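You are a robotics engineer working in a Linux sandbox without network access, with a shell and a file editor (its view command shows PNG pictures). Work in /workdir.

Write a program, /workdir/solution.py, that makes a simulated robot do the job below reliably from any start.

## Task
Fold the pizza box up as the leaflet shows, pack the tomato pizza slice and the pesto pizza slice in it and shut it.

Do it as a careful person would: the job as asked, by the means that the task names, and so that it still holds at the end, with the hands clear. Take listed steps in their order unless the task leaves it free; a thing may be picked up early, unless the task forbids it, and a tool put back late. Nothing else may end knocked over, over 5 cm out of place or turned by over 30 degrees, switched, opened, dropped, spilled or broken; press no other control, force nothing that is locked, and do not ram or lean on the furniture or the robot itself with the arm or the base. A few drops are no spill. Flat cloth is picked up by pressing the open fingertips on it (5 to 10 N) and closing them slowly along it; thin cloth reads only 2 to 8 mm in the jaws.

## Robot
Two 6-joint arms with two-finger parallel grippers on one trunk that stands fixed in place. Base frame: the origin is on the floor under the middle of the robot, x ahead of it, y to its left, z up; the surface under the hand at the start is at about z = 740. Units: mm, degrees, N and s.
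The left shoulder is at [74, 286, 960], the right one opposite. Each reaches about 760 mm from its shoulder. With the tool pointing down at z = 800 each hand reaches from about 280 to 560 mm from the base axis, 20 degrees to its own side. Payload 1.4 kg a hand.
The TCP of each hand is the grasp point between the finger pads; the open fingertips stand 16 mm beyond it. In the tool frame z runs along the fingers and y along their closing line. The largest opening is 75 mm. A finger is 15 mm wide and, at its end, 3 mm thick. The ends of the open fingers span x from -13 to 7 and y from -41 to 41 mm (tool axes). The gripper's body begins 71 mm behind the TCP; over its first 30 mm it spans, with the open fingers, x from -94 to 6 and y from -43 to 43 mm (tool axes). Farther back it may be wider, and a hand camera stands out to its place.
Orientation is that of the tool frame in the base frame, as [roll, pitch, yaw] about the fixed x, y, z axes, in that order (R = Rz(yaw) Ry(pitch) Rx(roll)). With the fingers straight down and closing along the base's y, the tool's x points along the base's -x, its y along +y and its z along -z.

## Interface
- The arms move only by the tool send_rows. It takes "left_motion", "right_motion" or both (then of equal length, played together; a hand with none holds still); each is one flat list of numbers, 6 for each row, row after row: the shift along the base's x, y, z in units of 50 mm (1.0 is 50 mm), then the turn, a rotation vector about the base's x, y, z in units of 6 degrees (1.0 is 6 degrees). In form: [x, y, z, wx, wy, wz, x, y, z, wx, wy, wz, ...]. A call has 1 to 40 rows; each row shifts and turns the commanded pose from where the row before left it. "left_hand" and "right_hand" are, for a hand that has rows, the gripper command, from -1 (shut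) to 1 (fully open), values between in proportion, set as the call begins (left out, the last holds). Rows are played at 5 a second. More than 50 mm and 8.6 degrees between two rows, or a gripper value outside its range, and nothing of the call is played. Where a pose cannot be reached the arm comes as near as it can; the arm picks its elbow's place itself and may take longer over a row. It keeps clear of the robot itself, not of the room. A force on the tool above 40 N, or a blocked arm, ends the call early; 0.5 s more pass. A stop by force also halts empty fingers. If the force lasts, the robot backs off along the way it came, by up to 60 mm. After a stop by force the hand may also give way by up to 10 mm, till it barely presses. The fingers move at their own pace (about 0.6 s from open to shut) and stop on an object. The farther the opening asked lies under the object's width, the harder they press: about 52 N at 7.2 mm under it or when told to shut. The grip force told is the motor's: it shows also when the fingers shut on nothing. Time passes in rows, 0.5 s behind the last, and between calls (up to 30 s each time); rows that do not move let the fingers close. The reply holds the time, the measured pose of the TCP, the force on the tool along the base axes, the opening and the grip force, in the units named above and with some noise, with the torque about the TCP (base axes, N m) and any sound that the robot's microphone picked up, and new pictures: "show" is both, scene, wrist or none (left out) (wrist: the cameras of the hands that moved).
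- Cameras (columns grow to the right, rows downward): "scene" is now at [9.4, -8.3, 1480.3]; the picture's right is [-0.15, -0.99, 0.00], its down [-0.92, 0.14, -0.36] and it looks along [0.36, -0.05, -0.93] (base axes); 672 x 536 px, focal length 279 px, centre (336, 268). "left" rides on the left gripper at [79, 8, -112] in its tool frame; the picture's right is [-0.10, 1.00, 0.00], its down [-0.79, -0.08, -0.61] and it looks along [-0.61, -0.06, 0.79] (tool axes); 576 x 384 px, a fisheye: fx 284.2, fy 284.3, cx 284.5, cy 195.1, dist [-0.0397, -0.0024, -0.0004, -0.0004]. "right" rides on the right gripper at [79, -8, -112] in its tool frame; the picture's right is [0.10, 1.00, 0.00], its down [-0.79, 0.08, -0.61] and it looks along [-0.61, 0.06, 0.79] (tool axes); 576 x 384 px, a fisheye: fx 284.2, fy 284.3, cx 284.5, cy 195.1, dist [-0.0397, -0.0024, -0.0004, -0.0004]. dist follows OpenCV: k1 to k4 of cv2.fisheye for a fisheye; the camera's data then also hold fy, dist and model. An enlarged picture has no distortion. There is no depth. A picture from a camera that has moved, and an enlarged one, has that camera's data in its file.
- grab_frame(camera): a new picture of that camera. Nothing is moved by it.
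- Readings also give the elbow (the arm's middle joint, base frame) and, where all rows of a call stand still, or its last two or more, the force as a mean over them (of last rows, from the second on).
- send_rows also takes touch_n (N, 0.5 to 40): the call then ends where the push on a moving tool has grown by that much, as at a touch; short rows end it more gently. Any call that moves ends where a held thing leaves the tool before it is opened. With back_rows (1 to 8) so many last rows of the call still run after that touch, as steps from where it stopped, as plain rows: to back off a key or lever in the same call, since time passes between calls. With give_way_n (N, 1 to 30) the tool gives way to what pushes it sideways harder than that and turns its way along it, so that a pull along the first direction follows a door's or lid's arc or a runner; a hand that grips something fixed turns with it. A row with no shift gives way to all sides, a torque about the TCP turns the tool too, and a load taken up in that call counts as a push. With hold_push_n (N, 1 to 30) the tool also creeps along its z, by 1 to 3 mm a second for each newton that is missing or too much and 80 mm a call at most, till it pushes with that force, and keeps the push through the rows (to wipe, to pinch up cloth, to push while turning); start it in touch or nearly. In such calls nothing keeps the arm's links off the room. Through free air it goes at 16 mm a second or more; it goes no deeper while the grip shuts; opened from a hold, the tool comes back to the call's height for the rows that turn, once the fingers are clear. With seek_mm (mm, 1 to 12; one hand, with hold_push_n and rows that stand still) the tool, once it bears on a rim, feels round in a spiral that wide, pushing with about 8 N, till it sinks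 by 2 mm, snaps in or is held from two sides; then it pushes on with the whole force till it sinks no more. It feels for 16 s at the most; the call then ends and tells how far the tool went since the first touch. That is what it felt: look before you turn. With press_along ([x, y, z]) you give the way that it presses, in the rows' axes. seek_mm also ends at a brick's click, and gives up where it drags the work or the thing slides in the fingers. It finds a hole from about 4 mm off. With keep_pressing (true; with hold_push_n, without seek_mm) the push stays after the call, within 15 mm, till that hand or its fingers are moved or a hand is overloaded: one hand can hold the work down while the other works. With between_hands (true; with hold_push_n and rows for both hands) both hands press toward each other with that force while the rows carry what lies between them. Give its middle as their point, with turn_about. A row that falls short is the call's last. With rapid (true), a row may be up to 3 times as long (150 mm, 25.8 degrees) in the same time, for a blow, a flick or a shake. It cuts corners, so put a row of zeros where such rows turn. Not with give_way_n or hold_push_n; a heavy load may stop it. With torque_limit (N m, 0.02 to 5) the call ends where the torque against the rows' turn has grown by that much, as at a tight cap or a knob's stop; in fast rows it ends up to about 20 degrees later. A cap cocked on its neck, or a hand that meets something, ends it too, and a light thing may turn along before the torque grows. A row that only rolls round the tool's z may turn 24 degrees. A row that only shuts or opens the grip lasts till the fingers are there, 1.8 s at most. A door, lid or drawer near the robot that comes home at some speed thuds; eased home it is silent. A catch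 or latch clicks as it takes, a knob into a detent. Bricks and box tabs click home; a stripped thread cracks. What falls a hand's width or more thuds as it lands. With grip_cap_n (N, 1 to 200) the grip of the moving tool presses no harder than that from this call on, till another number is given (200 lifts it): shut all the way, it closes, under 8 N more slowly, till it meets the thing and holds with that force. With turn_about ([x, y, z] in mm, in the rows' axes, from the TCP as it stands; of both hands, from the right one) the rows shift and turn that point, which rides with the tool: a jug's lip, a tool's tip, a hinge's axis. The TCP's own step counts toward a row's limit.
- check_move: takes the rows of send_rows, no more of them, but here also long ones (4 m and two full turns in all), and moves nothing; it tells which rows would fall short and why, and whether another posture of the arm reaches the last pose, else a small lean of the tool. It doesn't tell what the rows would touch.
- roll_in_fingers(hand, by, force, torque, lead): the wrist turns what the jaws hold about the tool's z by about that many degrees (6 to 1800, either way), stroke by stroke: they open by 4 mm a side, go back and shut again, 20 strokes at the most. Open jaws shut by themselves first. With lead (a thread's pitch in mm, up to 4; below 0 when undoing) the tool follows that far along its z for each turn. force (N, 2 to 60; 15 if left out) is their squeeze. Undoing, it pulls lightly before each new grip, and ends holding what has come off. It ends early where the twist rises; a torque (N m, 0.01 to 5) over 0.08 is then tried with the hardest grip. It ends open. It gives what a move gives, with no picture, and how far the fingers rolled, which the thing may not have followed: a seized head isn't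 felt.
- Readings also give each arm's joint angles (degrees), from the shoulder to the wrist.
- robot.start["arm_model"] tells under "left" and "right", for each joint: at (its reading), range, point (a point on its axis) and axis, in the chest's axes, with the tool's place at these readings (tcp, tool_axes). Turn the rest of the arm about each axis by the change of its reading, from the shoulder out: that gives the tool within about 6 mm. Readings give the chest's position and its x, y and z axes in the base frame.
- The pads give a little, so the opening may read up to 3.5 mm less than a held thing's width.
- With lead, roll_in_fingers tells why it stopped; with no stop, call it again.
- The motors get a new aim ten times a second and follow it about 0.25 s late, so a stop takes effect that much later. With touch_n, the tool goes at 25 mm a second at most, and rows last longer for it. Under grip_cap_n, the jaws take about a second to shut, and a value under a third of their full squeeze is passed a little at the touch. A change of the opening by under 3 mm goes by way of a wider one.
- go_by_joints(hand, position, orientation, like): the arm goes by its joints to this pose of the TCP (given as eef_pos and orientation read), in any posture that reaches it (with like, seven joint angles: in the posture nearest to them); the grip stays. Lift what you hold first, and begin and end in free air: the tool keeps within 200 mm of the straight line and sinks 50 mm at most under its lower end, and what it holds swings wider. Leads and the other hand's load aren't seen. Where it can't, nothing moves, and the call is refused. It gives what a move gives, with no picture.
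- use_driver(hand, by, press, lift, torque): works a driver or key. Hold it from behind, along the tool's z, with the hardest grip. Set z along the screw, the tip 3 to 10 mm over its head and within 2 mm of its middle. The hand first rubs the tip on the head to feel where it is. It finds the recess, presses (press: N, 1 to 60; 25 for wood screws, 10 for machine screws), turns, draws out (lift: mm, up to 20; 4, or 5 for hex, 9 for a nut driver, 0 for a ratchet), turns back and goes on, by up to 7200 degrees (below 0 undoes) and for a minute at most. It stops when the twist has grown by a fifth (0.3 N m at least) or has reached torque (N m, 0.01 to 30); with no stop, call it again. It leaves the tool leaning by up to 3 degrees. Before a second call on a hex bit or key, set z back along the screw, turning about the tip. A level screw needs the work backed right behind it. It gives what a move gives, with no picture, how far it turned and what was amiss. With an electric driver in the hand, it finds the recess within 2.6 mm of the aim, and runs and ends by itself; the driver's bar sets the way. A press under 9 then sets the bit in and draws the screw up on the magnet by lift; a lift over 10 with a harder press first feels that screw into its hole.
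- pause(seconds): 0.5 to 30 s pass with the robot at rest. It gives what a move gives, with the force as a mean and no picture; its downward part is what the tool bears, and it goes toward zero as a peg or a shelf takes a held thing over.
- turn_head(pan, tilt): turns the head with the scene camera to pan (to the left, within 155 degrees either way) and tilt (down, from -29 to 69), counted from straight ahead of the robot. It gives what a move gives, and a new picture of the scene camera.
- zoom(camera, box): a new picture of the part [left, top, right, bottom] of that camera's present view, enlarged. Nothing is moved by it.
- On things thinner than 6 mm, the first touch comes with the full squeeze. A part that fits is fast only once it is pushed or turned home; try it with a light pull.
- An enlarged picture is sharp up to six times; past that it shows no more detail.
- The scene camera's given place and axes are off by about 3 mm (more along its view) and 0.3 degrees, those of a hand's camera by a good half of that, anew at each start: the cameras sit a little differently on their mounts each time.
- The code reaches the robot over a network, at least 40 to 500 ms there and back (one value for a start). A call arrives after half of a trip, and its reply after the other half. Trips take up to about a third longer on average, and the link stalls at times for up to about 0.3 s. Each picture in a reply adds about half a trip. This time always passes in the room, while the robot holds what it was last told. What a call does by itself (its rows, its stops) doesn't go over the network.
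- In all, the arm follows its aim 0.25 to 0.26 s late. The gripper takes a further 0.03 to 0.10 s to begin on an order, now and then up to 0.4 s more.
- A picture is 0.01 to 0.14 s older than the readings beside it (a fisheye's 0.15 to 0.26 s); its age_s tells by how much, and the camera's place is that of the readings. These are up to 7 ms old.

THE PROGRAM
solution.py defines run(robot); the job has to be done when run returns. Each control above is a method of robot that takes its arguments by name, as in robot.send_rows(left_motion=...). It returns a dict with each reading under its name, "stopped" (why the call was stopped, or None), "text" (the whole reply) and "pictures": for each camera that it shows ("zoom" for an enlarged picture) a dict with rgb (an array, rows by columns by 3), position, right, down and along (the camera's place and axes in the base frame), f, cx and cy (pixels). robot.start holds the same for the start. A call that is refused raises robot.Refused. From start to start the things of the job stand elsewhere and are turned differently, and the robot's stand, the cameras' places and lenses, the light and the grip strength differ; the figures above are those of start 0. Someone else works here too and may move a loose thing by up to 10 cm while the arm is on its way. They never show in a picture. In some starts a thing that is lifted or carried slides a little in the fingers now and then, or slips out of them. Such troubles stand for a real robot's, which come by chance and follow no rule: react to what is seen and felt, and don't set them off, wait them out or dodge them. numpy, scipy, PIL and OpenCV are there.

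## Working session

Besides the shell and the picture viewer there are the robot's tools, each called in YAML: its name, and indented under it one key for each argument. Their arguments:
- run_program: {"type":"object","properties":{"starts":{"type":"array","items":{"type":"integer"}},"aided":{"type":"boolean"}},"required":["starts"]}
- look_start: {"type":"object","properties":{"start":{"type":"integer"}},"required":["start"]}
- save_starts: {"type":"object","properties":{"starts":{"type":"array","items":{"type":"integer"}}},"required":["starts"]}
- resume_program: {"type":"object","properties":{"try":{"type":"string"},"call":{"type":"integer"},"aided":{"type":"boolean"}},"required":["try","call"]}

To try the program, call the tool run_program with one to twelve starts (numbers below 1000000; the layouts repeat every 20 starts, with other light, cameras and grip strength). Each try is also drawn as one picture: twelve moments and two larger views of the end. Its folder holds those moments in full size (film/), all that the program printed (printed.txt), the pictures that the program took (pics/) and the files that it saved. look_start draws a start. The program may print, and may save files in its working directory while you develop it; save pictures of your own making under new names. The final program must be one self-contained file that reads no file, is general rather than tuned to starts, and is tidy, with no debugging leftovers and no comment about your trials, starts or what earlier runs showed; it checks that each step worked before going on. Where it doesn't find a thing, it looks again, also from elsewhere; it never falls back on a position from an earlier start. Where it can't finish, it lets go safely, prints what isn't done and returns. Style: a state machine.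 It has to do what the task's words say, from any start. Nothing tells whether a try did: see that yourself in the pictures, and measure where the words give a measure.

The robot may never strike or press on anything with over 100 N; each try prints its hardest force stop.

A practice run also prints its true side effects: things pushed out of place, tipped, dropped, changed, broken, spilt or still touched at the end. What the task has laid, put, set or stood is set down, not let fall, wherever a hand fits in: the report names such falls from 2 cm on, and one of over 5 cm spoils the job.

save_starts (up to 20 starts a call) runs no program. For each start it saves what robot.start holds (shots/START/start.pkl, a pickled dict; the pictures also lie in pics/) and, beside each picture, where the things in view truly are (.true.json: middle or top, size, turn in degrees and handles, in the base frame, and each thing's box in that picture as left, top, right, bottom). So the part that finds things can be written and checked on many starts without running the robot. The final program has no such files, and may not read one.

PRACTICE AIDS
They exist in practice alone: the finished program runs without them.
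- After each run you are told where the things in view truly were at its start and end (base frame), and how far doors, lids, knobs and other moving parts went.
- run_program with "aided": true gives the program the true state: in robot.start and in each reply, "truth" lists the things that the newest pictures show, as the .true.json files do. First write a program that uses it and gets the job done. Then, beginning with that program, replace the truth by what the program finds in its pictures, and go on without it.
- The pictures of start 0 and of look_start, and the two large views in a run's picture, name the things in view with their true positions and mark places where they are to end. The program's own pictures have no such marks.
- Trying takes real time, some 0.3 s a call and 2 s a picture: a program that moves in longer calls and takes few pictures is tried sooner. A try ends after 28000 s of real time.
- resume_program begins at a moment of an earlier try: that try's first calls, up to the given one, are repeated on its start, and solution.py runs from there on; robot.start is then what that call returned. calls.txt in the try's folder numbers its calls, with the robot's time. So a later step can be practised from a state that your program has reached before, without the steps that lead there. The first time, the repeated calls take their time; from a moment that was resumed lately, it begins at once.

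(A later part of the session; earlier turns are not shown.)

```bash
cd /workdir; cat src/f_motion.py; cat src/k_job.py; cat src/g_places.py
```

```text
# --------------------------------------------------------------------------- moving

PARKED = {'left': Pose(down(35), vec(230, 500, 960)), 'right': Pose(down(-35), vec(230, -500, 960))}
HEAD_VIEWS = ((0, 62), (-25, 60), (20, 62))
TABLE_HALVES = {'right': vec(440, -130, 0), 'left': vec(440, 130, 0)}


class Body:
    """Moves the hands through poses and keeps the belief up to date."""

    def __init__(self, robot):
        self.robot = robot
        self.arms = {hand: Arm(hand, robot.start) for hand in HANDS}
        pictures = {name: Picture(data) for name, data in robot.start['pictures'].items()}
        self.belief = Belief(self.arms, pictures)
        self.heard, self.caution, self.held = '', 0, None
        for hand, arm in self.arms.items():
            arm.lens_shift = find_lens_shift(pictures[hand], arm.reading, arm.width)

    @property
    def room(self):
        return self.belief.room

    def take(self, reply):
        for hand, arm in self.arms.items():
            before = arm.q
            arm.read(reply)
            moved = np.abs(arm.q - before)
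            drift = min(0.07, 0.02 * moved.max()) + 0.003 * moved
            self.belief.loosen(OFFSETS[hand], np.r_[drift * vec(1, 1, 1, 2, 2, 2), 0, 0, 0])
        self.heard += ' '.join(re.findall(r'heard:.*', reply['text']))
        return reply

    def pause(self, seconds):
        if seconds:
            self.take(self.robot.pause(seconds=seconds))

    def rows(self, hand, commands, step, angle):
        rows, last = [], self.arms[hand].command
        for goal in commands:
            count = max(1, math.ceil(np.linalg.norm(goal(-TIP) - last(-TIP)) / step),
                        math.ceil(np.linalg.norm(turn_vector(goal.R @ last.R.T)) / angle))
            rows += [between(last, goal, (i + 1) / count) for i in range(count)]
            last = goal
        return rows or [last]

    def send(self, plans, count, options):
        for hand, plan in plans.items():
            arm, rows = self.arms[hand], []
            for i in range(count):
                goal = plan[min(i, len(plan) - 1)]
                rows += [*(goal(-TIP) - arm.command(-TIP)) / 50, *turn_vector(goal.R @ arm.command.R.T) / 6]
                arm.command = goal
                if i < len(plan) - 1:
                    arm.follow(arm.chain.inverse(goal)[0])
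            options[hand + '_motion'] = [float(v) for v in rows]
        return self.take(self.robot.send_rows(**options))

    def move(self, step=20, angle=6, still=0, widths=None, cap=None, show=None, **ways):
        """Plays each hand's list of poses in the base frame; widths are set as the move begins."""
        plans = {hand: [self.arms[hand].command_for(pose, self.belief.chain(hand)) for pose in poses]
                 for hand, poses in ways.items()}
        options = {hand + '_hand': max(-1.0, min(1.0, float(2 * width / OPEN - 1)))
                   for hand, width in (widths or {}).items()}
        if cap:
            options['grip_cap_n'] = cap
        for _ in range(20):
            plans = {hand: self.rows(hand, plan, step + 0.01, angle + 0.01) for hand, plan in plans.items()}
            count = max(map(len, plans.values())) + still
            played, before = min(count, 40), {hand: self.arms[hand].command for hand in plans}
            reply = self.send(plans, played, dict(options, show=show) if show and played == count else options)
            options = {}
            if reply['stopped']:
                for hand, arm in self.arms.items():
                    plans.setdefault(hand, [arm.command])
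                    arm.command, arm.adrift = arm.reading, True
                if 'left the tool' not in reply['stopped']:
                    raise Trouble('the arm stopped: %s' % reply['stopped'])
                played, step = int(re.search(r'\d+', reply['stopped']).group()) - 1, max(step, min(20, 1.4 * step))
            elif 'out of reach' in reply['text']:
                reached = int(re.search(r'out of reach\D*(\d+)', reply['text']).group(1))
                for hand, plan in plans.items():
                    self.arms[hand].command, self.arms[hand].adrift = [before[hand], *plan][:reached][-1], True
                self.caution += 6 * ("robot's body" in reply['text'])
                raise Trouble('the arm fell short of a pose')
            elif played == count:
                return reply
            plans = {hand: plan[played:] or plan[-1:] for hand, plan in plans.items()}
        raise Trouble('a move keeps being stopped')

    def do(self, hand, site, *poses, width=None, **options):
        """Moves one hand through poses given in a site's frame."""
        return self.move(widths=None if width is None else {hand: width},
                         **{hand: [placed(site, pose) for pose in poses]}, **options)

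    def reach(self, site, tries=3, **ways):
        """Moves to poses, and then trims off what the joints' friction has left undone."""
        ways = {hand: [placed(site, pose._replace(push=0 * Z) if pose.push is None else pose) for pose in poses]
                for hand, poses in ways.items()}
        for attempt in range(tries):
            self.move(step=6, angle=3, **ways)
            ways = {hand: poses[-1:] for hand, poses in ways.items()}
            misses = {hand: np.linalg.norm(pose.t - self.belief.tool(hand).t) for hand, (pose,) in ways.items()}
            if max(misses.values()) < 1.5 or attempt == tries - 1:
                return
            for hand, (pose,) in ways.items():
                arm = self.arms[hand]
                miss = self.belief.chain(hand).inverse(pose)[0] - arm.links()
                arm.trim = arm.trim + np.clip(miss, -2, 2) * (misses[hand] > 1)

    def here(self, hand, site=HOME):
        return Pose(*(site.inverse() * self.belief.tool(hand)))

    def press_down(self, hand, site, pose, force):
        """Sets the fingertips down gently at a pose and presses there."""
        self.do(hand, site, raised(pose, 9), step=12)
        self.do(hand, site, raised(pose, -2), pose._replace(push=-Z * force), step=5)

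    def feasible(self, hand, pose):
        """The nearest pose within the joints' limits that keeps off the platform."""
        chain = self.belief.chain(hand)
        pose = chain.nearest(pose)
        command = self.arms[hand].chain.forward(chain.inverse(pose)[0])[0]
        return chain.nearest(Pose(pose.R, pose.t + X * max(0, self.caution - off_platform(command))))

    def lift_off(self, hand, height=55, **options):
        self.arms[hand].trim, here = np.zeros(6), self.here(hand)
        heights = [z for z in (4, 14, 28) if z < height] + [height]
        return self.do(hand, HOME, *(self.feasible(hand, raised(here, z)) for z in heights), **options)

    def route(self, hand, goal, floor):
        """Poses from here to a goal, by the joints, over a floor and clear of tall things."""
        chain = self.belief.chain(hand)

        def cleared(pose):
            pose = chain.nearest(raised(pose, max(0, floor - pose.t[2])))
            while self.room and pose.t[0] > 280 and self.room.hits(Frame(pose.R, pose.t)(HAND)):
                pose = chain.nearest(Pose(pose.R, pose.t - 10 * X + 2 * Z))
            return self.feasible(hand, pose)

        ends = [cleared(self.belief.tool(hand)), cleared(goal)]
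        first, last = (chain.inverse(p)[0] for p in ends)
        count = math.ceil(np.abs(last - first).max() / 8)
        way = [chain.forward(first + (last - first) * (i + 1) / count)[0] for i in range(count - 1)]
        return [pose for pose in [ends[0], *map(cleared, way), ends[1]] if chain.inverse(pose)[1] > 0] + [goal]

    def floor(self):
        """A height for the fingertips that clears the box."""
        return self.belief.box.t[2] + max(60, self.belief.edges()[:, 2].max() + 30)

    def anchor(self, hand):
        """Sets a hand's command anew, since a stop leaves it known only roughly."""
        arm = self.arms[hand]
        with suppress(self.robot.Refused):
            self.take(self.robot.go_by_joints(
                hand=hand, position=arm.command(-TIP).tolist(), like=np.insert(arm.q, 2, 0).tolist(),
                orientation=Rotation.from_matrix(arm.command.R).as_euler('xyz', degrees=True).tolist()))
            arm.adrift = False

    def travel(self, hand, goal, floor=None, **options):
        """Takes a hand through free air to a pose."""
        if self.arms[hand].adrift:
            self.anchor(hand)
        return self.do(hand, HOME, *self.route(hand, goal, floor or self.floor()), step=40, angle=8, **options)

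    def park(self, *hands):
        for hand in hands:
            if np.linalg.norm(self.here(hand).t - PARKED[hand].t) > 60:
                self.travel(hand, PARKED[hand], max(860, self.floor()))

    def views(self, zoom=False):
        """Pictures of the table from the head and then from each hand, for as long as they are wanted."""
        self.park(*HANDS)
        for pan, tilt in HEAD_VIEWS:
            picture = Picture(self.take(self.robot.turn_head(pan=pan, tilt=tilt))['pictures']['scene'])
            if zoom:
                box = np.r_[picture.centre - picture.size / 4, picture.centre + picture.size / 4]
                picture = Picture(self.robot.zoom(camera='scene', box=box.astype(int).tolist())['pictures']['zoom'])
            yield 'scene', picture
        for hand, middle in TABLE_HALVES.items():
            yield hand, self.overlook(hand, middle)
            self.park(hand)

    def overlook(self, hand, place):
        """A hand's picture of a place on the table, from high up."""
        shoulder = self.arms[hand].chain.points[0] * (1, 1, 0)
        way = place * (1, 1, 0) - shoulder
        tip = shoulder + unit(way) * np.clip(np.linalg.norm(way) - 70, 280, 440) + 930 * Z
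        pose = self.feasible(hand, Pose(down(bearing(*way[:2])), tip))
        return Picture(self.travel(hand, pose, max(900, self.floor()), still=2, show='wrist')['pictures'][hand])

    def look(self, hand, reply):
        """Takes in a hand's picture of the box; where that is unclear, an empty hand looks again from higher up."""
        start = self.here(hand)
        for attempt, share in enumerate([0.6] if self.held else [0.8, 0.76, 0.72]):
            reply = self.rise(hand) if attempt else reply
            if self.belief.update(hand, Picture(reply['pictures'][hand]), share):
                return self.do(hand, HOME, self.feasible(hand, start)) if attempt else None
        raise Trouble('the %s camera does not show the box as expected' % hand)

    def rise(self, hand, **options):
        """Lifts a hand to where its camera sees most of the box, and takes a picture."""
        height = max(50, self.belief.box.t[2] + 105 - self.here(hand).t[2])
        return self.lift_off(hand, height, still=2, show='wrist', **options)

    def approach(self, hand, pose, width, floor=None):
        """Brings a hand to a pose in the box frame and looks whether the box is still there."""
        box = self.belief.box
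        self.look(hand, self.travel(hand, placed(box, pose), floor, width=width, cap=200, still=2, show='wrist'))
        if apart(box, self.belief.box) > 45:
            raise Trouble('the box has been moved')

# --------------------------------------------------------------------------- the job

SIDES = ('side-', 'side+')
EARS = ('back ear-', 'back ear+', 'front ear-', 'front ear+')
State = namedtuple('State', 'words creases')
STATES = {
    'side_walls': State('the side walls are not up', SIDES),
    'ears': State('the ears are not folded in', EARS),
    'front_wall': State('the front wall is not rolled in with its tabs home', ('front', 'top', 'inner')),
    'lid_edges': State('the wings and the flap of the lid are not folded', ('wing-', 'wing+', 'flap')),
    'back_wall': State('the back wall is not up', ('back', 'lid')),
    'packing': State('the slices are not both packed', ()),
    'shut': State('the lid is not shut', ('back', 'lid')),
}


class Job(Packer):
    """The state machine. Each state does one step, checks it and returns the next state."""

    def run(self):
        self.pending, state, setbacks = 'side_walls', 'survey', Counter()
        while state != 'done':
            self.pending = state if state in STATES else self.pending
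            try:
                state = getattr(self, state)()
            except (Trouble, self.robot.Refused) as trouble:
                print('%s: %s' % (state, trouble))
                setbacks[self.pending] += 1
                if state == 'give_up':
                    break
                state = 'recover' if setbacks[self.pending] <= 6 else 'give_up'

    def let_go(self):
        if self.held:
            self.set_down()
        for hand, arm in sorted(self.arms.items(), key=lambda item: -item[1].pushing()[2]):
            if self.here(hand).t[2] < self.floor() + 15:
                arm.trim = np.zeros(6)
                self.do(hand, HOME, self.feasible(hand, self.here(hand)), step=6)
                self.do(hand, HOME, width=arm.width + 14, cap=200, still=2)
                for height in (12, 48):
                    if arm.squeeze > 2:
                        self.do(hand, HOME, width=max(66, arm.width + 14), still=2)
                    self.lift_off(hand, height)

    def recover(self):
        """Lets go and doubts what was done last."""
        self.let_go()
        if self.pending == 'ears' and self.belief.finished.isdisjoint(EARS):
            self.pending = 'side_walls'
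        if self.pending in ('side_walls', 'lid_edges'):
            self.belief.finished -= set(STATES[self.pending].creases)
        self.belief.unsettle(STATES[self.pending].creases, 20)
        self.belief.loosen(PLACE, [15, 15, 5, 0])
        return 'survey'

    def give_up(self):
        names = list(STATES)
        print('Not done: %s.' % '; '.join(STATES[name].words for name in names[names.index(self.pending):]))
        self.let_go()
        return 'done'

    def survey(self):
        scene = None
        for name, picture in self.views():
            scene = picture if name == 'scene' else scene
            if self.room and self.belief.update(name, picture) or self.belief.find(name, picture, HANDY):
                self.belief.room = Room(self.belief, scene)
                return 'calibrate'
        raise Trouble('the box is not found')

    def calibrate(self):
        for hand in HANDS[::-1]:
            self.park(*set(HANDS) - {hand})
            self.belief.update(hand, self.overlook(hand, self.belief.box(50 * Y)))
        return self.pending

    def side_walls(self):
        for name in sorted(SIDES, key=lambda side: -self.choose(self.belief.box, self.stroke_role(side))[0]):
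            self.fold(name, wanted=95, least=86, goal=160, hold=20)
        return 'ears'

    def ears(self):
        for name in EARS:
            if name not in self.belief.finished:
                self.fold_ear(name)
        return 'front_wall'

    def front_wall(self):
        if self.belief.angle('front') < 10:
            self.fold('top', wanted=20, least=14)
        if self.front_in():
            self.press_front(*self.arrange(pressing_role(HANDS[::-1], (0, -10, 10))))
        else:
            self.roll_front()
        return 'lid_edges'

    def lid_edges(self):
        for name in ('wing-', 'wing+'):
            self.fold(name, wanted=96, least=89, goal=162, hold=8)
        self.fold('flap', wanted=57, least=49, goal=105)
        return 'back_wall'

    def back_wall(self):
        self.raise_back()
        return 'packing'

    def packing(self):
        self.find_slices()
        first, second = sorted(SLICES, key=lambda kind: kind not in self.boxed)
        for kind in (first, second, first):
            self.pack(kind)
        return 'shut'

    def shut(self):
        self.lower_lid()
        self.tuck_flap()
        self.check_lid()
        self.park(*HANDS)
        return 'done'


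def run(robot):
    Job(robot).run()
# --------------------------------------------------------------------------- placing the box for a step

HANDY = (345, 100, 0)
SPOTS = sorted((flat(HANDY[0] + x, HANDY[1] + y, HANDY[2] + yaw) for x in range(-75, 121, 15)
                for y in range(-100, 201, 20) for yaw in range(-40, 41, 10)), key=lambda f: apart(f, flat(*HANDY)))
GOOD, FAIR = 7, 3


class Planner(Body):
    """Picks the hand and its posture for a step, and moves the box to where the step is easy.

    A role maps each option, a tuple that begins with a hand, to its poses in the box frame.
    Options are listed from the most to the least liked.
    """

    def ease(self, hand, pose, parts=slice(None)):
        """Room to spare at a pose, in degrees of joint travel or the like of it."""
        chain = self.belief.chain(hand)
        q, ease = chain.inverse(pose)
        if ease < 0:
            return ease
        if self.room.hits(Frame(pose.R, pose.t)(HAND[parts])):
            return -5
        if pose.push is not None:
            angles, distance = chain.give(q, pose)
            q = q + angles
            ease = min(ease, chain.margin(q), (MOST_GIVE + 25 - distance) / 5)
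        return min(ease, (off_platform(self.arms[hand].chain.forward(q)[0]) - self.caution) / 2)

    def choose(self, box, role, least=-99):
        """The most liked option that is easy with the box at a place, or else the easiest."""
        best = least, None
        for option, poses in role.items():
            ease = GOOD
            for pose in poses:
                ease = min(ease, self.ease(option[0], placed(box, pose)))
                if ease <= best[0]:
                    break
            else:
                best = ease, option
            if best[0] >= GOOD:
                break
        return best

    def best_spot(self, roles):
        """The place for the box that best serves some roles, and their ease there."""
        box, edges = self.belief.box, self.belief.edges()[::4]
        touching, best, worth = self.room.hits(box(edges)), (-3, box), -5
        for spot in SPOTS:
            bar = worth + apart(spot, flat(*HANDY)) / 60
            if bar >= GOOD:
                break
            spot = Frame(spot.R, spot.t + Z * box.t[2])
            ease = min(GOOD, (self.room.margin(spot) - 80) / 6)
            if ease <= bar or self.room.hits(spot(edges)):
                continue
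            for role in roles:
                if ease > bar:
                    ease = min(ease, self.choose(spot, role, bar)[0])
            if ease > bar and all(self.room.hits(between(box, spot, share)(edges)) <= touching
                                  for share in (0.2, 0.4, 0.6, 0.8)):
                best, worth = (ease, spot), worth + ease - bar
        return best

    def walls(self):
        return [sign for sign, name in ((-1, 'side-'), (1, 'side+')) if self.belief.angle(name) > 70]

    def empty(self):
        return True

    def arrange(self, *roles, leeway=50):
        """Moves the box if need be, parks the idle hand and returns an option for each role."""
        for attempt in range(5):
            box = self.belief.box
            eases, options = zip(*(self.choose(box, role) for role in roles))
            content = min(eases) >= FAIR and (not self.walls() or apart(box, flat(*HANDY)) < leeway)
            ease, spot = (FAIR, box) if content else self.best_spot(roles)
            if min(eases) >= max(0, min(FAIR, ease - 1) - attempt) and (apart(box, spot) < leeway or attempt > 1):
                self.park(*set(HANDS) - {option[0] for option in options})
                return options if len(roles) > 1 else options[0]
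            if ease < 0:
                break
            self.shift_box(spot)
        raise Trouble('no place is found for the box where the hands reach')

    def shift_box(self, goal):
        """Slides the box, held by a side wall or, while it is empty, by pressing on its floor."""
        box = self.belief.box
        grips = {(hand, x, yaw, lean): Pose(down(yaw, lean), vec(81.5 * x, -25, 25))
                 for lean in (0, 15, -15) for hand in HANDS for x in self.walls() for yaw in (90, -90)}
        if self.empty():
            grips.update({(hand, 0, yaw, lean): Pose(down(yaw, lean), vec(0, 20, 3 + 6 * abs(sin(lean))))
                          for lean in (0, 15, -15) for hand in HANDS for yaw in (90, -90)})
            grips.update({(hand, 0, yaw, 0): Pose(down(yaw), vec(0, 20, 3)) for hand in HANDS for yaw in (0, 180)})
        for share in (1, 0.6, 0.3):
            end = between(box, goal, share)
            ease, option = self.choose(box, {option: [raised(pose, 50), pose, placed(box.inverse() * end, pose)]
                                             for option, pose in grips.items()})
            if ease >= FAIR:
                break
        if ease < 0:
            raise Trouble('the box is out of reach')
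        (hand, wall, *_), pose = option, grips[option]
        self.park(*set(HANDS) - {hand})
        self.approach(hand, raised(pose, 50), 36 if wall else OPEN)
        (self.carry if wall else self.drag)(hand, pose, self.belief.box, end)
        self.belief.x[:3] = *end.t[:2], self.belief.x[2] + bearing(*(self.belief.box.R.T @ end.R)[:2, 0])
        self.belief.loosen(PLACE, [12, 12, 4, 0])
        self.look(hand, self.rise(hand))

    def carry(self, hand, pose, box, end):
        self.do(hand, box, raised(pose, 25), pose, step=12)
        self.do(hand, box, pose, width=0, still=2)
        self.do(hand, HOME, *(placed(between(box, end, share), pose) for share in (0.25, 0.5, 0.75, 1)),
                step=10, angle=3)
        self.do(hand, end, pose, width=26, still=1)

    def drag(self, hand, pose, box, end, press=16):
        self.press_down(hand, box, pose, press)
        goal = placed(end, pose)
        push = unit(goal.t - box(pose.t)) * press * 0.45 - Z * press
        self.do(hand, HOME, *(placed(between(box, end, share), pose)._replace(push=push)
                              for share in (0.2, 0.4, 0.6, 0.8, 1)), step=8, angle=2)
        aim = goal.t
        for _ in range(3):
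            miss = (goal.t - self.here(hand).t) * (1, 1, 0)
            if np.linalg.norm(miss) < 5:
                break
            aim = aim + miss
            self.do(hand, HOME, Pose(goal.R, aim, push), step=8)
        self.do(hand, HOME, self.here(hand)._replace(push=-Z * press), step=8)
```

```bash
cd /workdir; diff src_v8/h_folds.py src/h_folds.py; cat FR; cat L; cat V; cat ST; cat mk.py; cat /tmp/e1.py; ls runs | tail -30
```

```text
7,8c7,8
< ROLL_IN = [(70, 1, -35, 0), (64, 14, -35, 0), (56, 30, -35, 0), (44, 44, -35, 0), (28, 54, -35, 36),
<            (12, 59, -35, 36), (-3, 60, -35, 36), (-14, 57, -30, 36), (-22, 51, -20, 36),
---
> ROLL_IN = [(95, 2, -35, 0), (72, 1, -35, 0), (70, 1, -35, 0), (64, 14, -35, 0), (56, 30, -35, 0), (44, 44, -35, 0),
>            (28, 54, -35, 36), (12, 59, -35, 36), (-3, 60, -35, 36), (-14, 57, -30, 36), (-22, 51, -20, 36),
11,12c11,16
<          (-47, 64, -35, 62), (-38, 55, -35, 49), (-29, 47, -35, 36), (-24, 42, -27, 29), (-21, 36, -17, 24),
<          (-20, 30, -8, 23), (-21, 24, 0, 24), (-24, 18, 0, 27)]
---
>          (-44, 68, -43, 61), (-30, 61, -48, 46), (-24, 51, -45, 34), (-23, 43, -33, 28), (-21, 35, -18, 24),
>          (-21, 29, -8, 23), (-21, 24, 0, 24), (-22, 18, 0, 24)]
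> UNROLL = [(-28, 22, 0, 0), (-28, 7, 0, 0), (-7, 8, 0, 0), (15, 18, 0, 0), (36, 26, 0, 0), (50, 25, 0, 0),
>           (61, 19, 0, 0), (68, 11, 0, 0), (71, 5, 0, 0)]
> STAND_UP = [(92, 2, -35, 0), (62, 4, -35, 0), (49, 13, -35, 0), (44, 23, -35, 0), (36, 32, -35, 0), (26, 39, -35, 0),
>             (14, 43, -35, 0), (2, 44, -35, 0), (-4, 43, -30, 0)]
230,232c234,236
<         middle, crease, arm = flat(0, 35, -90, HALF), self.crease('front'), self.arms['right']
<         curled = self.swept or self.tilt('top') > 62
<         way = CATCH if curled else [(95, 2, -35, 0), (72, 1, -35, 0)] + ROLL_IN
---
>         middle, crease = flat(0, 35, -90, HALF), self.crease('front')
>         front, curl = self.belief.angle('front'), self.belief.angle('top') + self.belief.angle('inner')
>         way = ROLL_IN if front < 10 and curl < 45 else CATCH
236c240
<             {g: [placed(crease, g.at(*point)) for point in [(-26, 1, 0, 28)] + way[::2]]
---
>             {g: [placed(crease, g.at(*point)) for point in [(-26, 1, 0, 28), UNROLL[-1]] + way[::2]]
242,259c246,249
<         self.approach('right', placed(crease, raised(grasp.at(*way[0]), 43)), way[0][3])
<         site = self.belief.box * crease
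<         self.do('right', site, grasp.at(*way[0]), grasp.at(*way[1]), step=8)
<         for point in way[2:]:
<             push = site.R.T @ arm.pushing() * (1, 0, 1)
<             push *= min(1, 14 / np.linalg.norm(push))
<             self.do('right', site, grasp.at(*point, push), width=point[3], step=6, angle=4)
<         self.swept = not curled
<         self.do('right', site, grasp.at(-26, 15, 0, 28, -Z * 5), width=28, still=1, step=4)
<         self.do('right', site, grasp.at(-26, 1.5, 0, 28, -Z * 8), step=3)
<         self.do('right', site, grasp.at(-26, 5, 0, 28, 0 * Z), step=3)
<         self.do('right', site, grasp.at(-8, 6, 0, 10, 0 * Z), width=0, still=4, step=3)
<         self.do('right', site, grasp.at(-8, 7, 0, 10, 0 * Z), width=WALL_GRIP, still=4)
<         for width in (WALL_GRIP + 5, WALL_GRIP) if arm.squeeze > 18 else ():
<             self.do('right', site, grasp.at(-8, 7, 0, 10, 0 * Z), width=width, still=4)
<         self.do('right', site, grasp.at(-8, 1.5, 0, 10, -Z * 18), step=2, still=1)
<         self.do('right', site, grasp.at(-8, 1.5, 0, 10, -Z * 7), step=4)
<         self.do('right', site, grasp.at(-10, 4, 0, 16, -Z), width=18, step=4, still=1)
---
>         if way is CATCH and not (self.swept and front > 42 and curl > 70):
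>             self.curl_afresh(grasp)
>         self.swept = way is ROLL_IN
>         self.pinch_front(grasp, self.sweep(grasp, way), 28 if way is ROLL_IN else 24)
264a255,294
> 
>     def sweep(self, grasp, way):
>         """Takes a fingertip along points about the front crease, making up for what holds it back."""
>         crease = self.crease('front')
>         self.approach(grasp.hand, placed(crease, raised(grasp.at(*way[0]), 43)), way[0][3])
>         site = self.belief.box * crease
>         self.do(grasp.hand, site, grasp.at(*way[0]), grasp.at(*way[1]), step=8)
>         for point in way[2:]:
>             push = site.R.T @ self.arms[grasp.hand].pushing() * (1, 0, 1)
>             push *= min(1, 14 / np.linalg.norm(push))
>             self.do(grasp.hand, site, grasp.at(*point, push), width=point[3], step=6, angle=4)
>         return site
> 
>     def curl_afresh(self, grasp):
>         """Smooths the front wall out and curls it anew: curled too tightly, its tabs stop short of the slots."""
>         for way, push, angles in ((UNROLL, vec(0, 0, -6), (14, 11, 26)), (STAND_UP, vec(-7, 0, -14), (52, 42, 40))):
>             site = self.sweep(grasp, way)
>             self.do(grasp.hand, site, grasp.at(*way[-1], push), step=6)
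>             self.pause(15)
>             for name, angle in zip(('front', 'top', 'inner'), angles):
>                 self.belief.expect(name, angle, 10)
>             self.look(grasp.hand, self.rise(grasp.hand))
> 
>     def pinch_front(self, grasp, site, span):
>         """Sinks the jaws over the rolled wall and squeezes the tabs up to their slots, unless the wall jams."""
>         hand, arm = grasp.hand, self.arms[grasp.hand]
>         self.do(hand, site, grasp.at(2 - span, 15, 0, span, -Z * 5), width=span, still=1, step=4)
>         self.do(hand, site, grasp.at(2 - span, 1.5, 0, span, -Z * 8), step=3)
>         self.do(hand, site, grasp.at(2 - span, 5, 0, span, 0 * Z), step=3)
>         if self.here(hand, site).t[2] > 20:
>             return
>         self.do(hand, site, grasp.at(-8, 6, 0, 10, 0 * Z), width=0, still=4, step=3)
>         if arm.width > 25:
>             return
>         self.do(hand, site, grasp.at(-8, 7, 0, 10, 0 * Z), width=WALL_GRIP, still=4)
>         for width in (WALL_GRIP + 5, WALL_GRIP) if arm.squeeze > 18 else ():
>             self.do(hand, site, grasp.at(-8, 7, 0, 10, 0 * Z), width=width, still=4)
>         self.do(hand, site, grasp.at(-8, 1.5, 0, 10, -Z * 18), step=2, still=1)
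>         self.do(hand, site, grasp.at(-8, 1.5, 0, 10, -Z * 7), step=4)
>         self.do(hand, site, grasp.at(-10, 4, 0, 16, -Z), width=18, step=4, still=1)
# FR run [k]: the k-th front roll in short
python3 - "$@" <<'PY'
import sys,re
run=sys.argv[1]; k=int(sys.argv[2]) if len(sys.argv)>2 else 0; last=int(sys.argv[3]) if len(sys.argv)>3 else 14
rolls=[];cur=None
for l in open('runs/%s/verb.txt'%run):
    if re.match(r'\d+ (roll_front|sweep|pinch_front|curl_afresh)',l):
        if cur is None: cur=[]; rolls.append(cur)
        cur.append(l)
    elif re.match(r'\d+',l): cur=None
if k<len(rolls):
  print(run,k)
  for l in rolls[k][-last:]:
    m=re.search(r' r(\[.*?\]) w(\S+) g(\S+) F(\[.*?\])',l); a=dict(re.findall(r'(\S+)=(-?\d+)',l))
    print(' ',l.split()[0],re.sub(' +',' ',m[1]),'w',m[2],'g',m[3],re.sub(' +',' ',m[4]),'|',a.get('front',0),a.get('top',0),a.get('inner',0))
PY
# L run [from] [to]
awk -v a=${2:-0} -v b=${3:-9999} '{n=($1=="NOTE")?$2:$1} n+0>=a&&n+0<=b' runs/$1/log.txt | grep -v "heard: a.*click" | sed "s/(the readings are.*//; s/; the commanded.*//; s/'//g; s/  */ /g; s/ stroke//" | cut -c1-${W:-150}
# V run from to [names to keep]
awk -v a=$2 -v b=$3 '/^[0-9]/{n=$1} n>=a&&n<=b' runs/$1/verb.txt | python3 -c "
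import sys,re
keep='${4:-side}'.split(',')
for l in sys.stdin:
    l=re.sub(r'([a-z]+[+-]?)=(-?\d+) ?',lambda m:m[0] if any(m[1].startswith(k) for k in keep) else '',l.replace('Grasp(hand=','').replace('flip=','').replace('pitch=',''))
    print(re.sub(r' +',' ',re.sub(r':\d+ ',' ',l)).replace('[ ','[').rstrip()[:170])"
# ST run-prefix : stroke sequences
for d in runs/$1*; do echo -n "${d#*start}: "; grep ' stroke ' $d/log.txt | python3 -c "
import sys,re
last=None;o=''
for l in sys.stdin:
    m=re.search(r'stroke (\S+) \(.(\w).*true (-?\d+) ?(-?\d+ )?',l)
    if m[1]!=last: o+=' |'+m[1]+m[2]; last=m[1]
    o+=' '+m[3]
print(o)"; done
import sys,glob,base64,pickle,zlib,os,re
# mk.py final | mk.py dev [stop_at] [checkpoint files...]
s=''.join(open(f).read().strip('\n')+'\n\n\n' for f in sorted(glob.glob('src/*.py')))
if sys.argv[1]!='final':
    cps=[(re.search(r'cp_(.*)_\d+',f).group(1),pickle.load(open(f,'rb'))) for f in sys.argv[3:]]
    cp=base64.b64encode(zlib.compress(pickle.dumps(cps))) if cps else None
    s+='STOP_AT=%r\nCHECKPOINT=%r\n'%(sys.argv[2] if len(sys.argv)>2 else None,cp)+open('dev/dbg.py').read()+open('dev/trace.py').read()
    if os.path.exists('dev/extra.py'): s+=open('dev/extra.py').read()
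open('solution.py','w').write(s.rstrip()+'\n')
compile(s,'solution.py','exec')
import re
def sub(f,a,b,n=1):
    p='/workdir/src/'+f; s=open(p).read(); assert s.count(a)>=1,(f,a); assert n==0 or s.count(a)==n,(f,a,s.count(a)); open(p,'w').write(s.replace(a,b))
079_start40
079_start41
079_start43
079_start45
079_start49
079_start51
079_start53
079_start56
079_start57
079_start59
080_start40
080_start42
080_start44
080_start46
080_start47
080_start48
080_start49
080_start50
080_start52
080_start54
080_start58
080_start59
081_start46
082_start46
083_start46
084_start46
085_start46
086_start46
087_start46
088_start46
```

```bash
cd /workdir; sh FR 088_start46 0 45; sh FR 088_start46 1 30; sh FR 080_start42 0 24
```

```text
088_start46 0
  259 [ -3 -57 8] w 0.0 g 42 [ 0 0 -2] | 52 18 79
  260 [ -6 -74 2] w 0.0 g 42 [ 1 0 -1] | 36 18 77
  261 [ -3 -97 14] w 0.0 g 42 [0 0 0] | 32 10 59
  262 [ -3 -118 25] w 0.0 g 42 [ 0 0 -1] | 27 4 49
  263 [ 0 -126 24] w 0.0 g 42 [ 0 -2 0] | 22 3 50
  264 [ -1 -143 20] w 0.0 g 42 [ 0 -2 0] | 3 0 44
  265 [ -2 -156 14] w 0.0 g 42 [ 0 -2 -2] | 0 -4 29
  266 [ -1 -159 8] w 0.0 g 42 [ 0 -1 -4] | 0 -4 16
  267 [ -1 -160 0] w 0.0 g 42 [ 0 0 -4] | 0 -5 4
  268 [ -1 -160 0] w 0.0 g 43 [ 0 0 -4] | 0 -5 4
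088_start46 1
  271 [ 0 -146 4] w 0.0 g 42 [0 0 1] | 14 0 24
  272 [ 0 -139 13] w 0.0 g 43 [0 0 0] | 17 0 26
  273 [ -2 -132 21] w 0.0 g 42 [0 0 1] | 21 0 30
  274 [ -1 -126 32] w 0.0 g 42 [0 1 0] | 31 0 30
  275 [ 0 -117 38] w 0.0 g 42 [ 0 2 -1] | 42 0 34
  276 [ 0 -104 44] w 0.0 g 42 [ 0 3 -1] | 58 0 39
  277 [ 0 -90 47] w 0.0 g 43 [ 0 3 -1] | 76 0 39
  278 [ -2 -84 46] w 0.0 g 42 [ 0 2 -1] | 83 0 39
  279 [ -3 -76 39] w 0.0 g 42 [ 0 3 -10] | 91 0 44
  280 [ -3 -76 39] w 0.0 g 43 [ 0 3 -10] | 91 0 45
080_start42 0
  245 [ -3 -160 2] w 0.1 g 43 [ 0 5 -5] | 0 14 0
  246 [ -5 -160 1] w 0.1 g 43 [-1 6 -4] | 0 14 0
  247 [ -5 -151 20] w 0.1 g 43 [-1 7 -2] | 0 33 8
  248 [ -6 -123 44] w 0.1 g 43 [ 0 5 -1] | 26 45 10
  249 [ -6 -123 45] w 36.0 g 0 [ 0 4 -1] | 54 35 6
  250 [ -3 -109 52] w 35.6 g 0 [0 2 0] | 73 33 5
  251 [ -2 -99 56] w 35.6 g 0 [ 0 2 -1] | 82 32 5
  252 [ -2 -89 54] w 35.6 g 0 [ 0 2 -1] | 91 34 5
  253 [ -3 -85 53] w 35.6 g 0 [ 0 2 -3] | 91 44 8
  254 [ -2 -81 49] w 35.6 g 0 [ 1 2 -5] | 91 58 10
  255 [ -3 -78 40] w 35.8 g 0 [ 0 1 -6] | 91 80 12
  256 [ -6 -76 32] w 35.9 g 0 [ 1 1 -8] | 91 93 13
  257 [ -4 -75 19] w 36.0 g 0 [ 0 0 -7] | 91 98 27
  258 [ -4 -75 18] w 30.5 g 2 [ 0 -1 -6] | 91 97 35
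  259 [ -1 -78 10] w 26.2 g 4 [-1 0 -2] | 90 98 51
  260 [ -4 -78 1] w 27.9 g 1 [ 0 0 -7] | 88 97 52
  261 [ -1 -76 5] w 28.3 g 3 [0 0 1] | 88 97 51
  262 [ -3 -80 6] w 8.6 g 56 [0 0 0] | 90 68 112
  263 [ -4 -81 4] w 9.3 g 10 [0 0 1] | 90 69 111
  264 [ -5 -86 0] w 9.2 g 16 [ -1 -1 -16] | 90 74 107
  265 [ -5 -86 0] w 9.2 g 16 [ -1 -1 -16] | 90 74 107
  266 [ -4 -84 1] w 9.2 g 16 [ 0 0 -6] | 90 74 107
  267 [ -4 -85 3] w 18.3 g 0 [0 0 0] | 89 76 102
  268 [ -5 -97 5] w 66.0 g 0 [-1 2 -3] | 89 76 102
```

```bash
cd /workdir; cat src/b_blank.py; cat dev/trace.py; sed -n 1,60p dev/dbg.py
```

```text
# --------------------------------------------------------------------------- the blank

HALF = 1.5


def mirror(outline):
    return [(-x, y) for x, y in outline[::-1]]


def symmetric(outline):
    return outline + mirror(outline)


SIDE = [(81.5, -83.2), (118, -83.2), (118, 83.2), (81.5, 83.2)]
FRONT_EAR = [(84, -83.2), (84, -129.3), (106.5, -129.3), (116.2, -110), (116.2, -83.2)]
BACK_EAR = [(84, 83.2), (116.2, 83.2), (116.2, 108), (106.5, 127.6), (84, 127.6)]
WING = [(77, 130), (82, 131), (88, 135), (95, 143.5), (106, 161.5), (106, 268.8), (77, 280)]

Panel = namedtuple('Panel', 'parent hinge axis outline')
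PANELS = {
    'base': Panel(None, None, None, symmetric([(81.5, -86.6), (81.5, 86.6)])),
    'side+': Panel('base', vec(81.5, 0, 0), -Y, SIDE),
    'side-': Panel('base', vec(-81.5, 0, 0), Y, mirror(SIDE)),
    'front ear+': Panel('side+', vec(100, -83.2, 0), -X, FRONT_EAR),
    'front ear-': Panel('side-', vec(-100, -83.2, 0), -X, mirror(FRONT_EAR)),
    'back ear+': Panel('side+', vec(100, 83.2, 0), X, BACK_EAR),
    'back ear-': Panel('side-', vec(-100, 83.2, 0), X, mirror(BACK_EAR)),
    'front': Panel('base', vec(0, -86.6, 0), -X,
                   symmetric([(82.5, -123.7), (82.5, -91), (81, -86.6)])),
    'top': Panel('front', vec(0, -123.7, 0), -X, symmetric([(78, -130.5), (78, -123.7)])),
    'inner': Panel('top', vec(0, -130.5, 0), -X, symmetric(
        [(26, -164), (28, -167), (60, -167), (62, -164), (75, -164), (78, -130.5)])),
    'back': Panel('base', vec(0, 86.6, 0), X, symmetric([(81, 86.6), (81, 123.7)])),
    'lid': Panel('back', vec(0, 123.7, 0), X, symmetric([(77, 123.7), (77, 286.9)])),
    'wing+': Panel('lid', vec(77, 210, 0), -Y, WING),
    'wing-': Panel('lid', vec(-77, 210, 0), Y, mirror(WING)),
    'flap': Panel('lid', vec(0, 286.9, 0), X, symmetric([(71.5, 286.9), (60.3, 315.5)])),
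}
NAMES = list(PANELS)
CREASES = NAMES[1:]


def lineage(name):
    """The creases that carry a panel, its own first."""
    return [name] + lineage(PANELS[name].parent) if PANELS[name].parent else []


def panel_frames(angles):
    """Where each panel's part of the flat pattern lies in the box frame."""
    frames = {'base': flat(0, 0, 0, HALF)}
    for name, angle in zip(CREASES, angles):
        panel = PANELS[name]
        frames[name] = frames[panel.parent] * swing(panel.hinge, panel.axis, angle)
    return list(frames.values())


class Pattern:
    """The flat pattern as a lookup table, and points along all of its edges."""
    CORNER, SCALE, GAP = vec(-125, -175), 4, 4.0

    def __init__(self):
        self.table = np.full((500 * self.SCALE, 250 * self.SCALE), 255, np.uint8)
        rows = []
        for label, panel in enumerate(PANELS.values()):
            outline = np.array(panel.outline, float)
            cv2.fillPoly(self.table, [np.round((outline - self.CORNER) * self.SCALE).astype(np.int32)], label)
            for a, b in zip(outline, np.roll(outline, -1, 0)):
                length, along = np.linalg.norm(b - a), unit(b - a)
                count = int(length / self.GAP - 0.2)
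                rows += [[label, *(a + along * (1 + (i + 0.5) / count * (length - 2))), 0, *along, 0]
                         for i in range(count)]
        rows = np.array(rows)
        self.owner, self.points, self.along = rows[:, 0].astype(int), rows[:, 1:4], rows[:, 4:7]
        self.outward = np.cross(self.along, Z)
        self.carries = np.array([[c in lineage(n) for c in CREASES] for n in NAMES])

    def label(self, xy):
        index = (xy - self.CORNER) * self.SCALE + 0.5
        index = np.clip(index, 0, vec(*self.table.shape[::-1]) - 1).astype(int)
        return self.table[index[..., 1], index[..., 0]]

    def cast(self, frames, eye, rays, skip=None, panels=None):
        """How far along each ray the first panel lies, and which it is (-1 for none)."""
        reach, which = np.full(len(rays), np.inf), np.full(len(rays), -1)
        for k in range(len(frames)) if panels is None else panels:
            start, way = frames[k].inverse()(eye), rays @ frames[k].R
            for face in (-HALF, 0, HALF):
                s = (face - start[2]) / (way[:, 2] + 1e-9)
                hit = (self.label(start[:2] + s[:, None] * way[:, :2]) == k) & (s > 0) & (s < reach)
                if skip is not None:
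                    hit &= skip != k
                reach[hit], which[hit] = s[hit], k
        return reach, which


PATTERN = Pattern()

# dev tracing
_take,_look,_arr,_stroke,_shift=Body.take,Body.look,Planner.arrange,Folder.stroke,Planner.shift_box
import sys as _sys
VERB=open('verb.txt','w'); LAST={}
def where():
    f=_sys._getframe(2); out=[]
    while f and len(out)<1:
        if f.f_code.co_name not in('take','send','move','do','reach','pause','look','approach','lift_off','park','tk','lk'): out.append('%s:%d'%(f.f_code.co_name,f.f_lineno))
        f=f.f_back
    return out[0]
def tk(s,r):
    _take(s,r); LAST['r']=r if r.get('truth') else LAST.get('r',r); I=s.belief.box.inverse(); o=''
    for h,a in s.arms.items():
        t=I*s.belief.tool(h)
        if t.t[2]<205: o+=' %s%s w%.1f g%.0f F%s W%d'%(h[0],t.t.round().astype(int),a.width,a.squeeze,(I.R@a.pushing()).round().astype(int),np.linalg.norm(r.get(h+'_wrist_force',[0])))
    VERB.write('%d %s%s %s\n'%(s.robot.n,where(),o,tstr(r) if r.get('truth') else '')); VERB.flush(); return r
def diff(s):
    r=LAST['r']; b=truth(r).get('box')
    if not b: return ''
    return 'd(%.0f,%.0f,%.0f) '%tuple(s.belief.x[:3]-(b['centre'][:2]+[b['yaw']]))+' '.join('%s %d/%d'%(SH(n),round(s.belief.angle(n)),round(a)) for n,a in sorted(tangles(r).items()) if abs(a-s.belief.angle(n))>5)
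_upd=Belief.update
def upd(B,name,pic,*a):
    pre=(B.x.copy(),B.P.copy(),freeze(B.palettes),freeze(B.arms)); f=_upd(B,name,pic,*a); n=JOB.robot.n
    pickle.dump((name,pre,LAST['r'].get('truth'),(pic.data['position'],pic.data.get('age_s',0)),dict(finished=set(B.finished))),open('look_%d.pkl'%n,'wb'))
    VERB.write('   LOOK %s %s %s\n'%(name,f and '%d/%d'%(f.agree.sum(),f.judged.sum()),diff(JOB))); return f
Belief.update=upd
def arr(s,*roles,**k):
    t=time.time(); o=_arr(s,*roles,**k); VERB.write('   ARRANGE %s at %s %.1fs\n'%(o,s.belief.x[:3],time.time()-t)); LAST['o']=o; return o
def shift(s,goal):
    b=s.belief.x[:3].copy(); _shift(s,goal); log(s.robot.n,'shift',b.round().astype(int),'goal',goal.t[:2],round(bearing(*goal.R[:2,0])),'->',s.belief.x[:3].round().astype(int))
def strk(s,name,goal,hold,along):
    a=s.tilt(name); r=_stroke(s,name,goal,hold,along); T=tangles(LAST['r'])
    log(s.robot.n,'stroke',name,tuple(LAST['o']),'%d->%d'%(a,s.tilt(name)),'true',round(T.get(name,-99)),(round(T.get('inner',-99)) if name=='top' else ''),'bent %d'%goal if r else '',s.belief.x[:3].round().astype(int),diff(s)); return r
Body.take,Planner.arrange,Folder.stroke,Planner.shift_box=tk,arr,strk,shift
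_sight,_pick,_lay=Packer.sight,Packer.pick,Packer.lay_in
def tsl(kind,inbox=False):
    T=truth(LAST['r']); t=T.get(kind+' pizza slice'); b=T.get('box')
    if not t: return ''
    F=flat(*t['centre'][:2],t['yaw'],t['foot_top_z'][0])
    if inbox and b: F=flat(*b['centre'][:2],b['yaw'],740).inverse()*F
    return 'true%s yaw %d tilt %d'%(F.t.round().astype(int),bearing(*F.R[:2,0]),t['tilt'])
def sight(s,kind,name,*a,**k):
    f=_sight(s,kind,name,*a,**k); VERB.write('   SIGHT %s %s %s %s\n'%(kind,name,f and '%s yaw %d'%(f.t.round().astype(int),bearing(*f.R[:2,0])),tsl(kind))); return f
def lay(s,kind,hold):
    _lay(s,kind,hold); log(s.robot.n,'laid',kind,tuple(hold),tsl(kind,True))
Packer.sight,Packer.lay_in=sight,lay
def staged(name):
    f=getattr(Job,name)
    def g(s):
        if name in STATES:
            r=s.robot; s.robot=None; room=s.room; s.belief.room=None; pickle.dump((r.n,LAST['r'].get('time_s'),freeze(s),room and {k:(v.astype(np.uint16) if isinstance(v,np.ndarray) else v) for k,v in room.__dict__.items()}),open('cp_%s_%d.pkl'%(name,r.n),'wb')); s.robot=r; s.belief.room=room
        if name==STOP_AT: return 'done'
        try: r=f(s)
        except Exception as e:
            import traceback
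            log(s.robot.n,'TROUBLE in',name,[x.name+':%d'%x.lineno for x in traceback.extract_tb(e.__traceback__) if x.name not in('g','do','move','send','arr','strk')][-3:],str(e)[:150]); raise
        log(s.robot.n,'==',name,'t=%d'%LAST['r'].get('time_s',0),tstr(LAST['r'],STATES[name].creases or ['top'] if name in STATES else ['xx']),diff(s)); return r
    setattr(Job,name,g)
for _n in list(STATES)+['survey','recover','calibrate']: staged(_n)
def run(robot):
    global JOB
    LAST['r']=robot.start
    if CHECKPOINT and robot.start['time_s']>5:
        import zlib
        cps=pickle.loads(zlib.decompress(base64.b64decode(CHECKPOINT))); q=np.array(robot.start['left_joint angles'])[JOINTS]
        def far(c): return sum(np.abs(thaw(c[1][2]).arms[h].q-np.array(robot.start[h+'_joint angles'])[JOINTS]).sum() for h in HANDS)
        state,(n,t,st,room)=min(cps,key=far); JOB=thaw(st); JOB.robot=Spy(robot,n); JOB.__dict__.setdefault('boxed',set()); JOB.__dict__.setdefault('swept',False); JOB.__dict__.setdefault('handled',set()); JOB.__dict__.setdefault('carry_height',50); JOB.belief.arms=JOB.arms; JOB.belief.room=Room.__new__(Room); JOB.room.__dict__.update(room)
        JOB.survey=lambda:(JOB.__dict__.pop('survey'),state)[1]
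    else: JOB=Job(Spy(robot))
    JOB.run()
import pickle, base64, io, time
T0=time.time(); CALLS=open('calltimes.txt','w')
np.set_printoptions(precision=1,suppress=True,linewidth=200)
_log=open('log.txt','w')
def log(*a):
    _log.write(' '.join(str(x) for x in a)+'\n'); _log.flush()
TN={'right side':'side+','left side':'side-','right front ear':'front ear+','left front ear':'front ear-','right back ear':'back ear+','left back ear':'back ear-','front wall':'front','wall top':'top','inner wall':'inner','back wall':'back','lid':'lid','right lid wing':'wing+','left lid wing':'wing-','lid flap':'flap'}
SH=lambda n:n.replace('front ear','fe').replace('back ear','be')
def truth(r): return {t['name'].replace('pizza box ','').replace('pizza box','box'):t for t in r.get('truth',[])}
def tangles(r): return {TN[n]:t['now'] for n,t in truth(r).items() if n in TN}
def tstr(r,only=None):
    b=truth(r).get('box')
    return ('T(%d,%d,%d,%d,%d) '%(*b['centre'][:2],b['centre'][2]-741,b['yaw'],b['tilt']) if b else 'T ')+' '.join('%s=%d'%(SH(n),round(a)) for n,a in sorted(tangles(r).items()) if abs(a)>1.5 and (not only or any(o in n for o in only)))
def bstr(B,only=None): return 'B(%.0f,%.0f,%.1f) '%tuple(B.x[:3])+' '.join('%s=%d'%(SH(n),round(B.angle(n))) for n in sorted(CREASES) if abs(B.angle(n))>1.5 and (not only or any(o in n for o in only)))
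class Spy:
    """counts calls, logs notes"""
    def __init__(s,robot,n=0): s.r=robot; s.start=robot.start; s.Refused=robot.Refused; s.n=n
    def __getattr__(s,name):
        def call(**k):
            t=time.time(); r=getattr(s.r,name)(**k); s.n+=1; CALLS.write('%d %s at %.1f took %.1f sim %.1f pics %d\n'%(s.n,name,t-T0,time.time()-t,r.get('time_s',0),len(r.get('pictures') or {}))); CALLS.flush()
            if name!='check_move':
              for l in r['text'].split('\n'):
                if not l.startswith(('time_s','left_','right_','chest','head pan','left joints allow','right joints allow','stops so far')) and name!='zoom': log('  NOTE',s.n,l[:200])
            return r
        return call
def overlay(B,name,pic,fit=None):
    im=cv2.resize(pic.data['rgb'],None,fx=2,fy=2,interpolation=cv2.INTER_CUBIC); x=B.x if fit is None else fit.x
    idx,own,al,asd,fac,ont=B.outline(name,pic,x)
    if len(idx):
      pts=B.linearise(name,pic,x,idx,own,np.zeros(2))[2]; u=pic.project(B.camera(name,pic,x)[0].inverse()(pts))
      good=set(fit.index[fit.agree]) if fit else set()
      for i,p,o in zip(idx,u,ont): cv2.circle(im,(int(p[0]*2+1),int(p[1]*2+1)),2,(0,0,255) if i in good else (255,0,0) if o else (255,0,255),-1)
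    return im
def save(job,tag):
    r=job.robot; job.robot=None; rep=job.__dict__.pop('reply',None); job.__dict__.pop('picture',None)
    pickle.dump((r.n,freeze(job)),open('cp_%s.pkl'%tag,'wb')); job.robot=r; job.reply=rep; log('== checkpoint',tag,'call',r.n)
def freeze(o):
    if isinstance(o,(Frame,Pose)): return ('@',type(o).__name__,[freeze(v) for v in o])
    if isinstance(o,np.ndarray): return ('#',o.tolist())
    if isinstance(o,np.generic): return o.item()
    if isinstance(o,dict): return {k:freeze(v) for k,v in o.items()}
    if isinstance(o,list): return [freeze(v) for v in o]
    if isinstance(o,tuple) and hasattr(o,'_fields'): return ('@',type(o).__name__,[freeze(v) for v in o])
    if hasattr(o,'__dict__') and type(o).__name__ in globals(): return ('$',type(o).__name__,freeze(o.__dict__))
    return o
def thaw(o):
    if isinstance(o,tuple) and o and isinstance(o[0],str):
        if o[0]=='@': return globals()[o[1]](*[thaw(v) for v in o[2]])
        if o[0]=='#': return np.array(o[1])
        if o[0]=='$':
            c=globals()[o[1]]; r=c.__new__(c); r.__dict__.update(thaw(o[2])); return r
    if isinstance(o,dict): return {k:thaw(v) for k,v in o.items()}
    if isinstance(o,list): return [thaw(v) for v in o]
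    return o
def restore(robot):
    n,st=pickle.loads(base64.b64decode(CHECKPOINT)); job=thaw(st); job.robot=Spy(robot,n); job.belief.arms=job.arms; job.reply=robot.start
    return job
```

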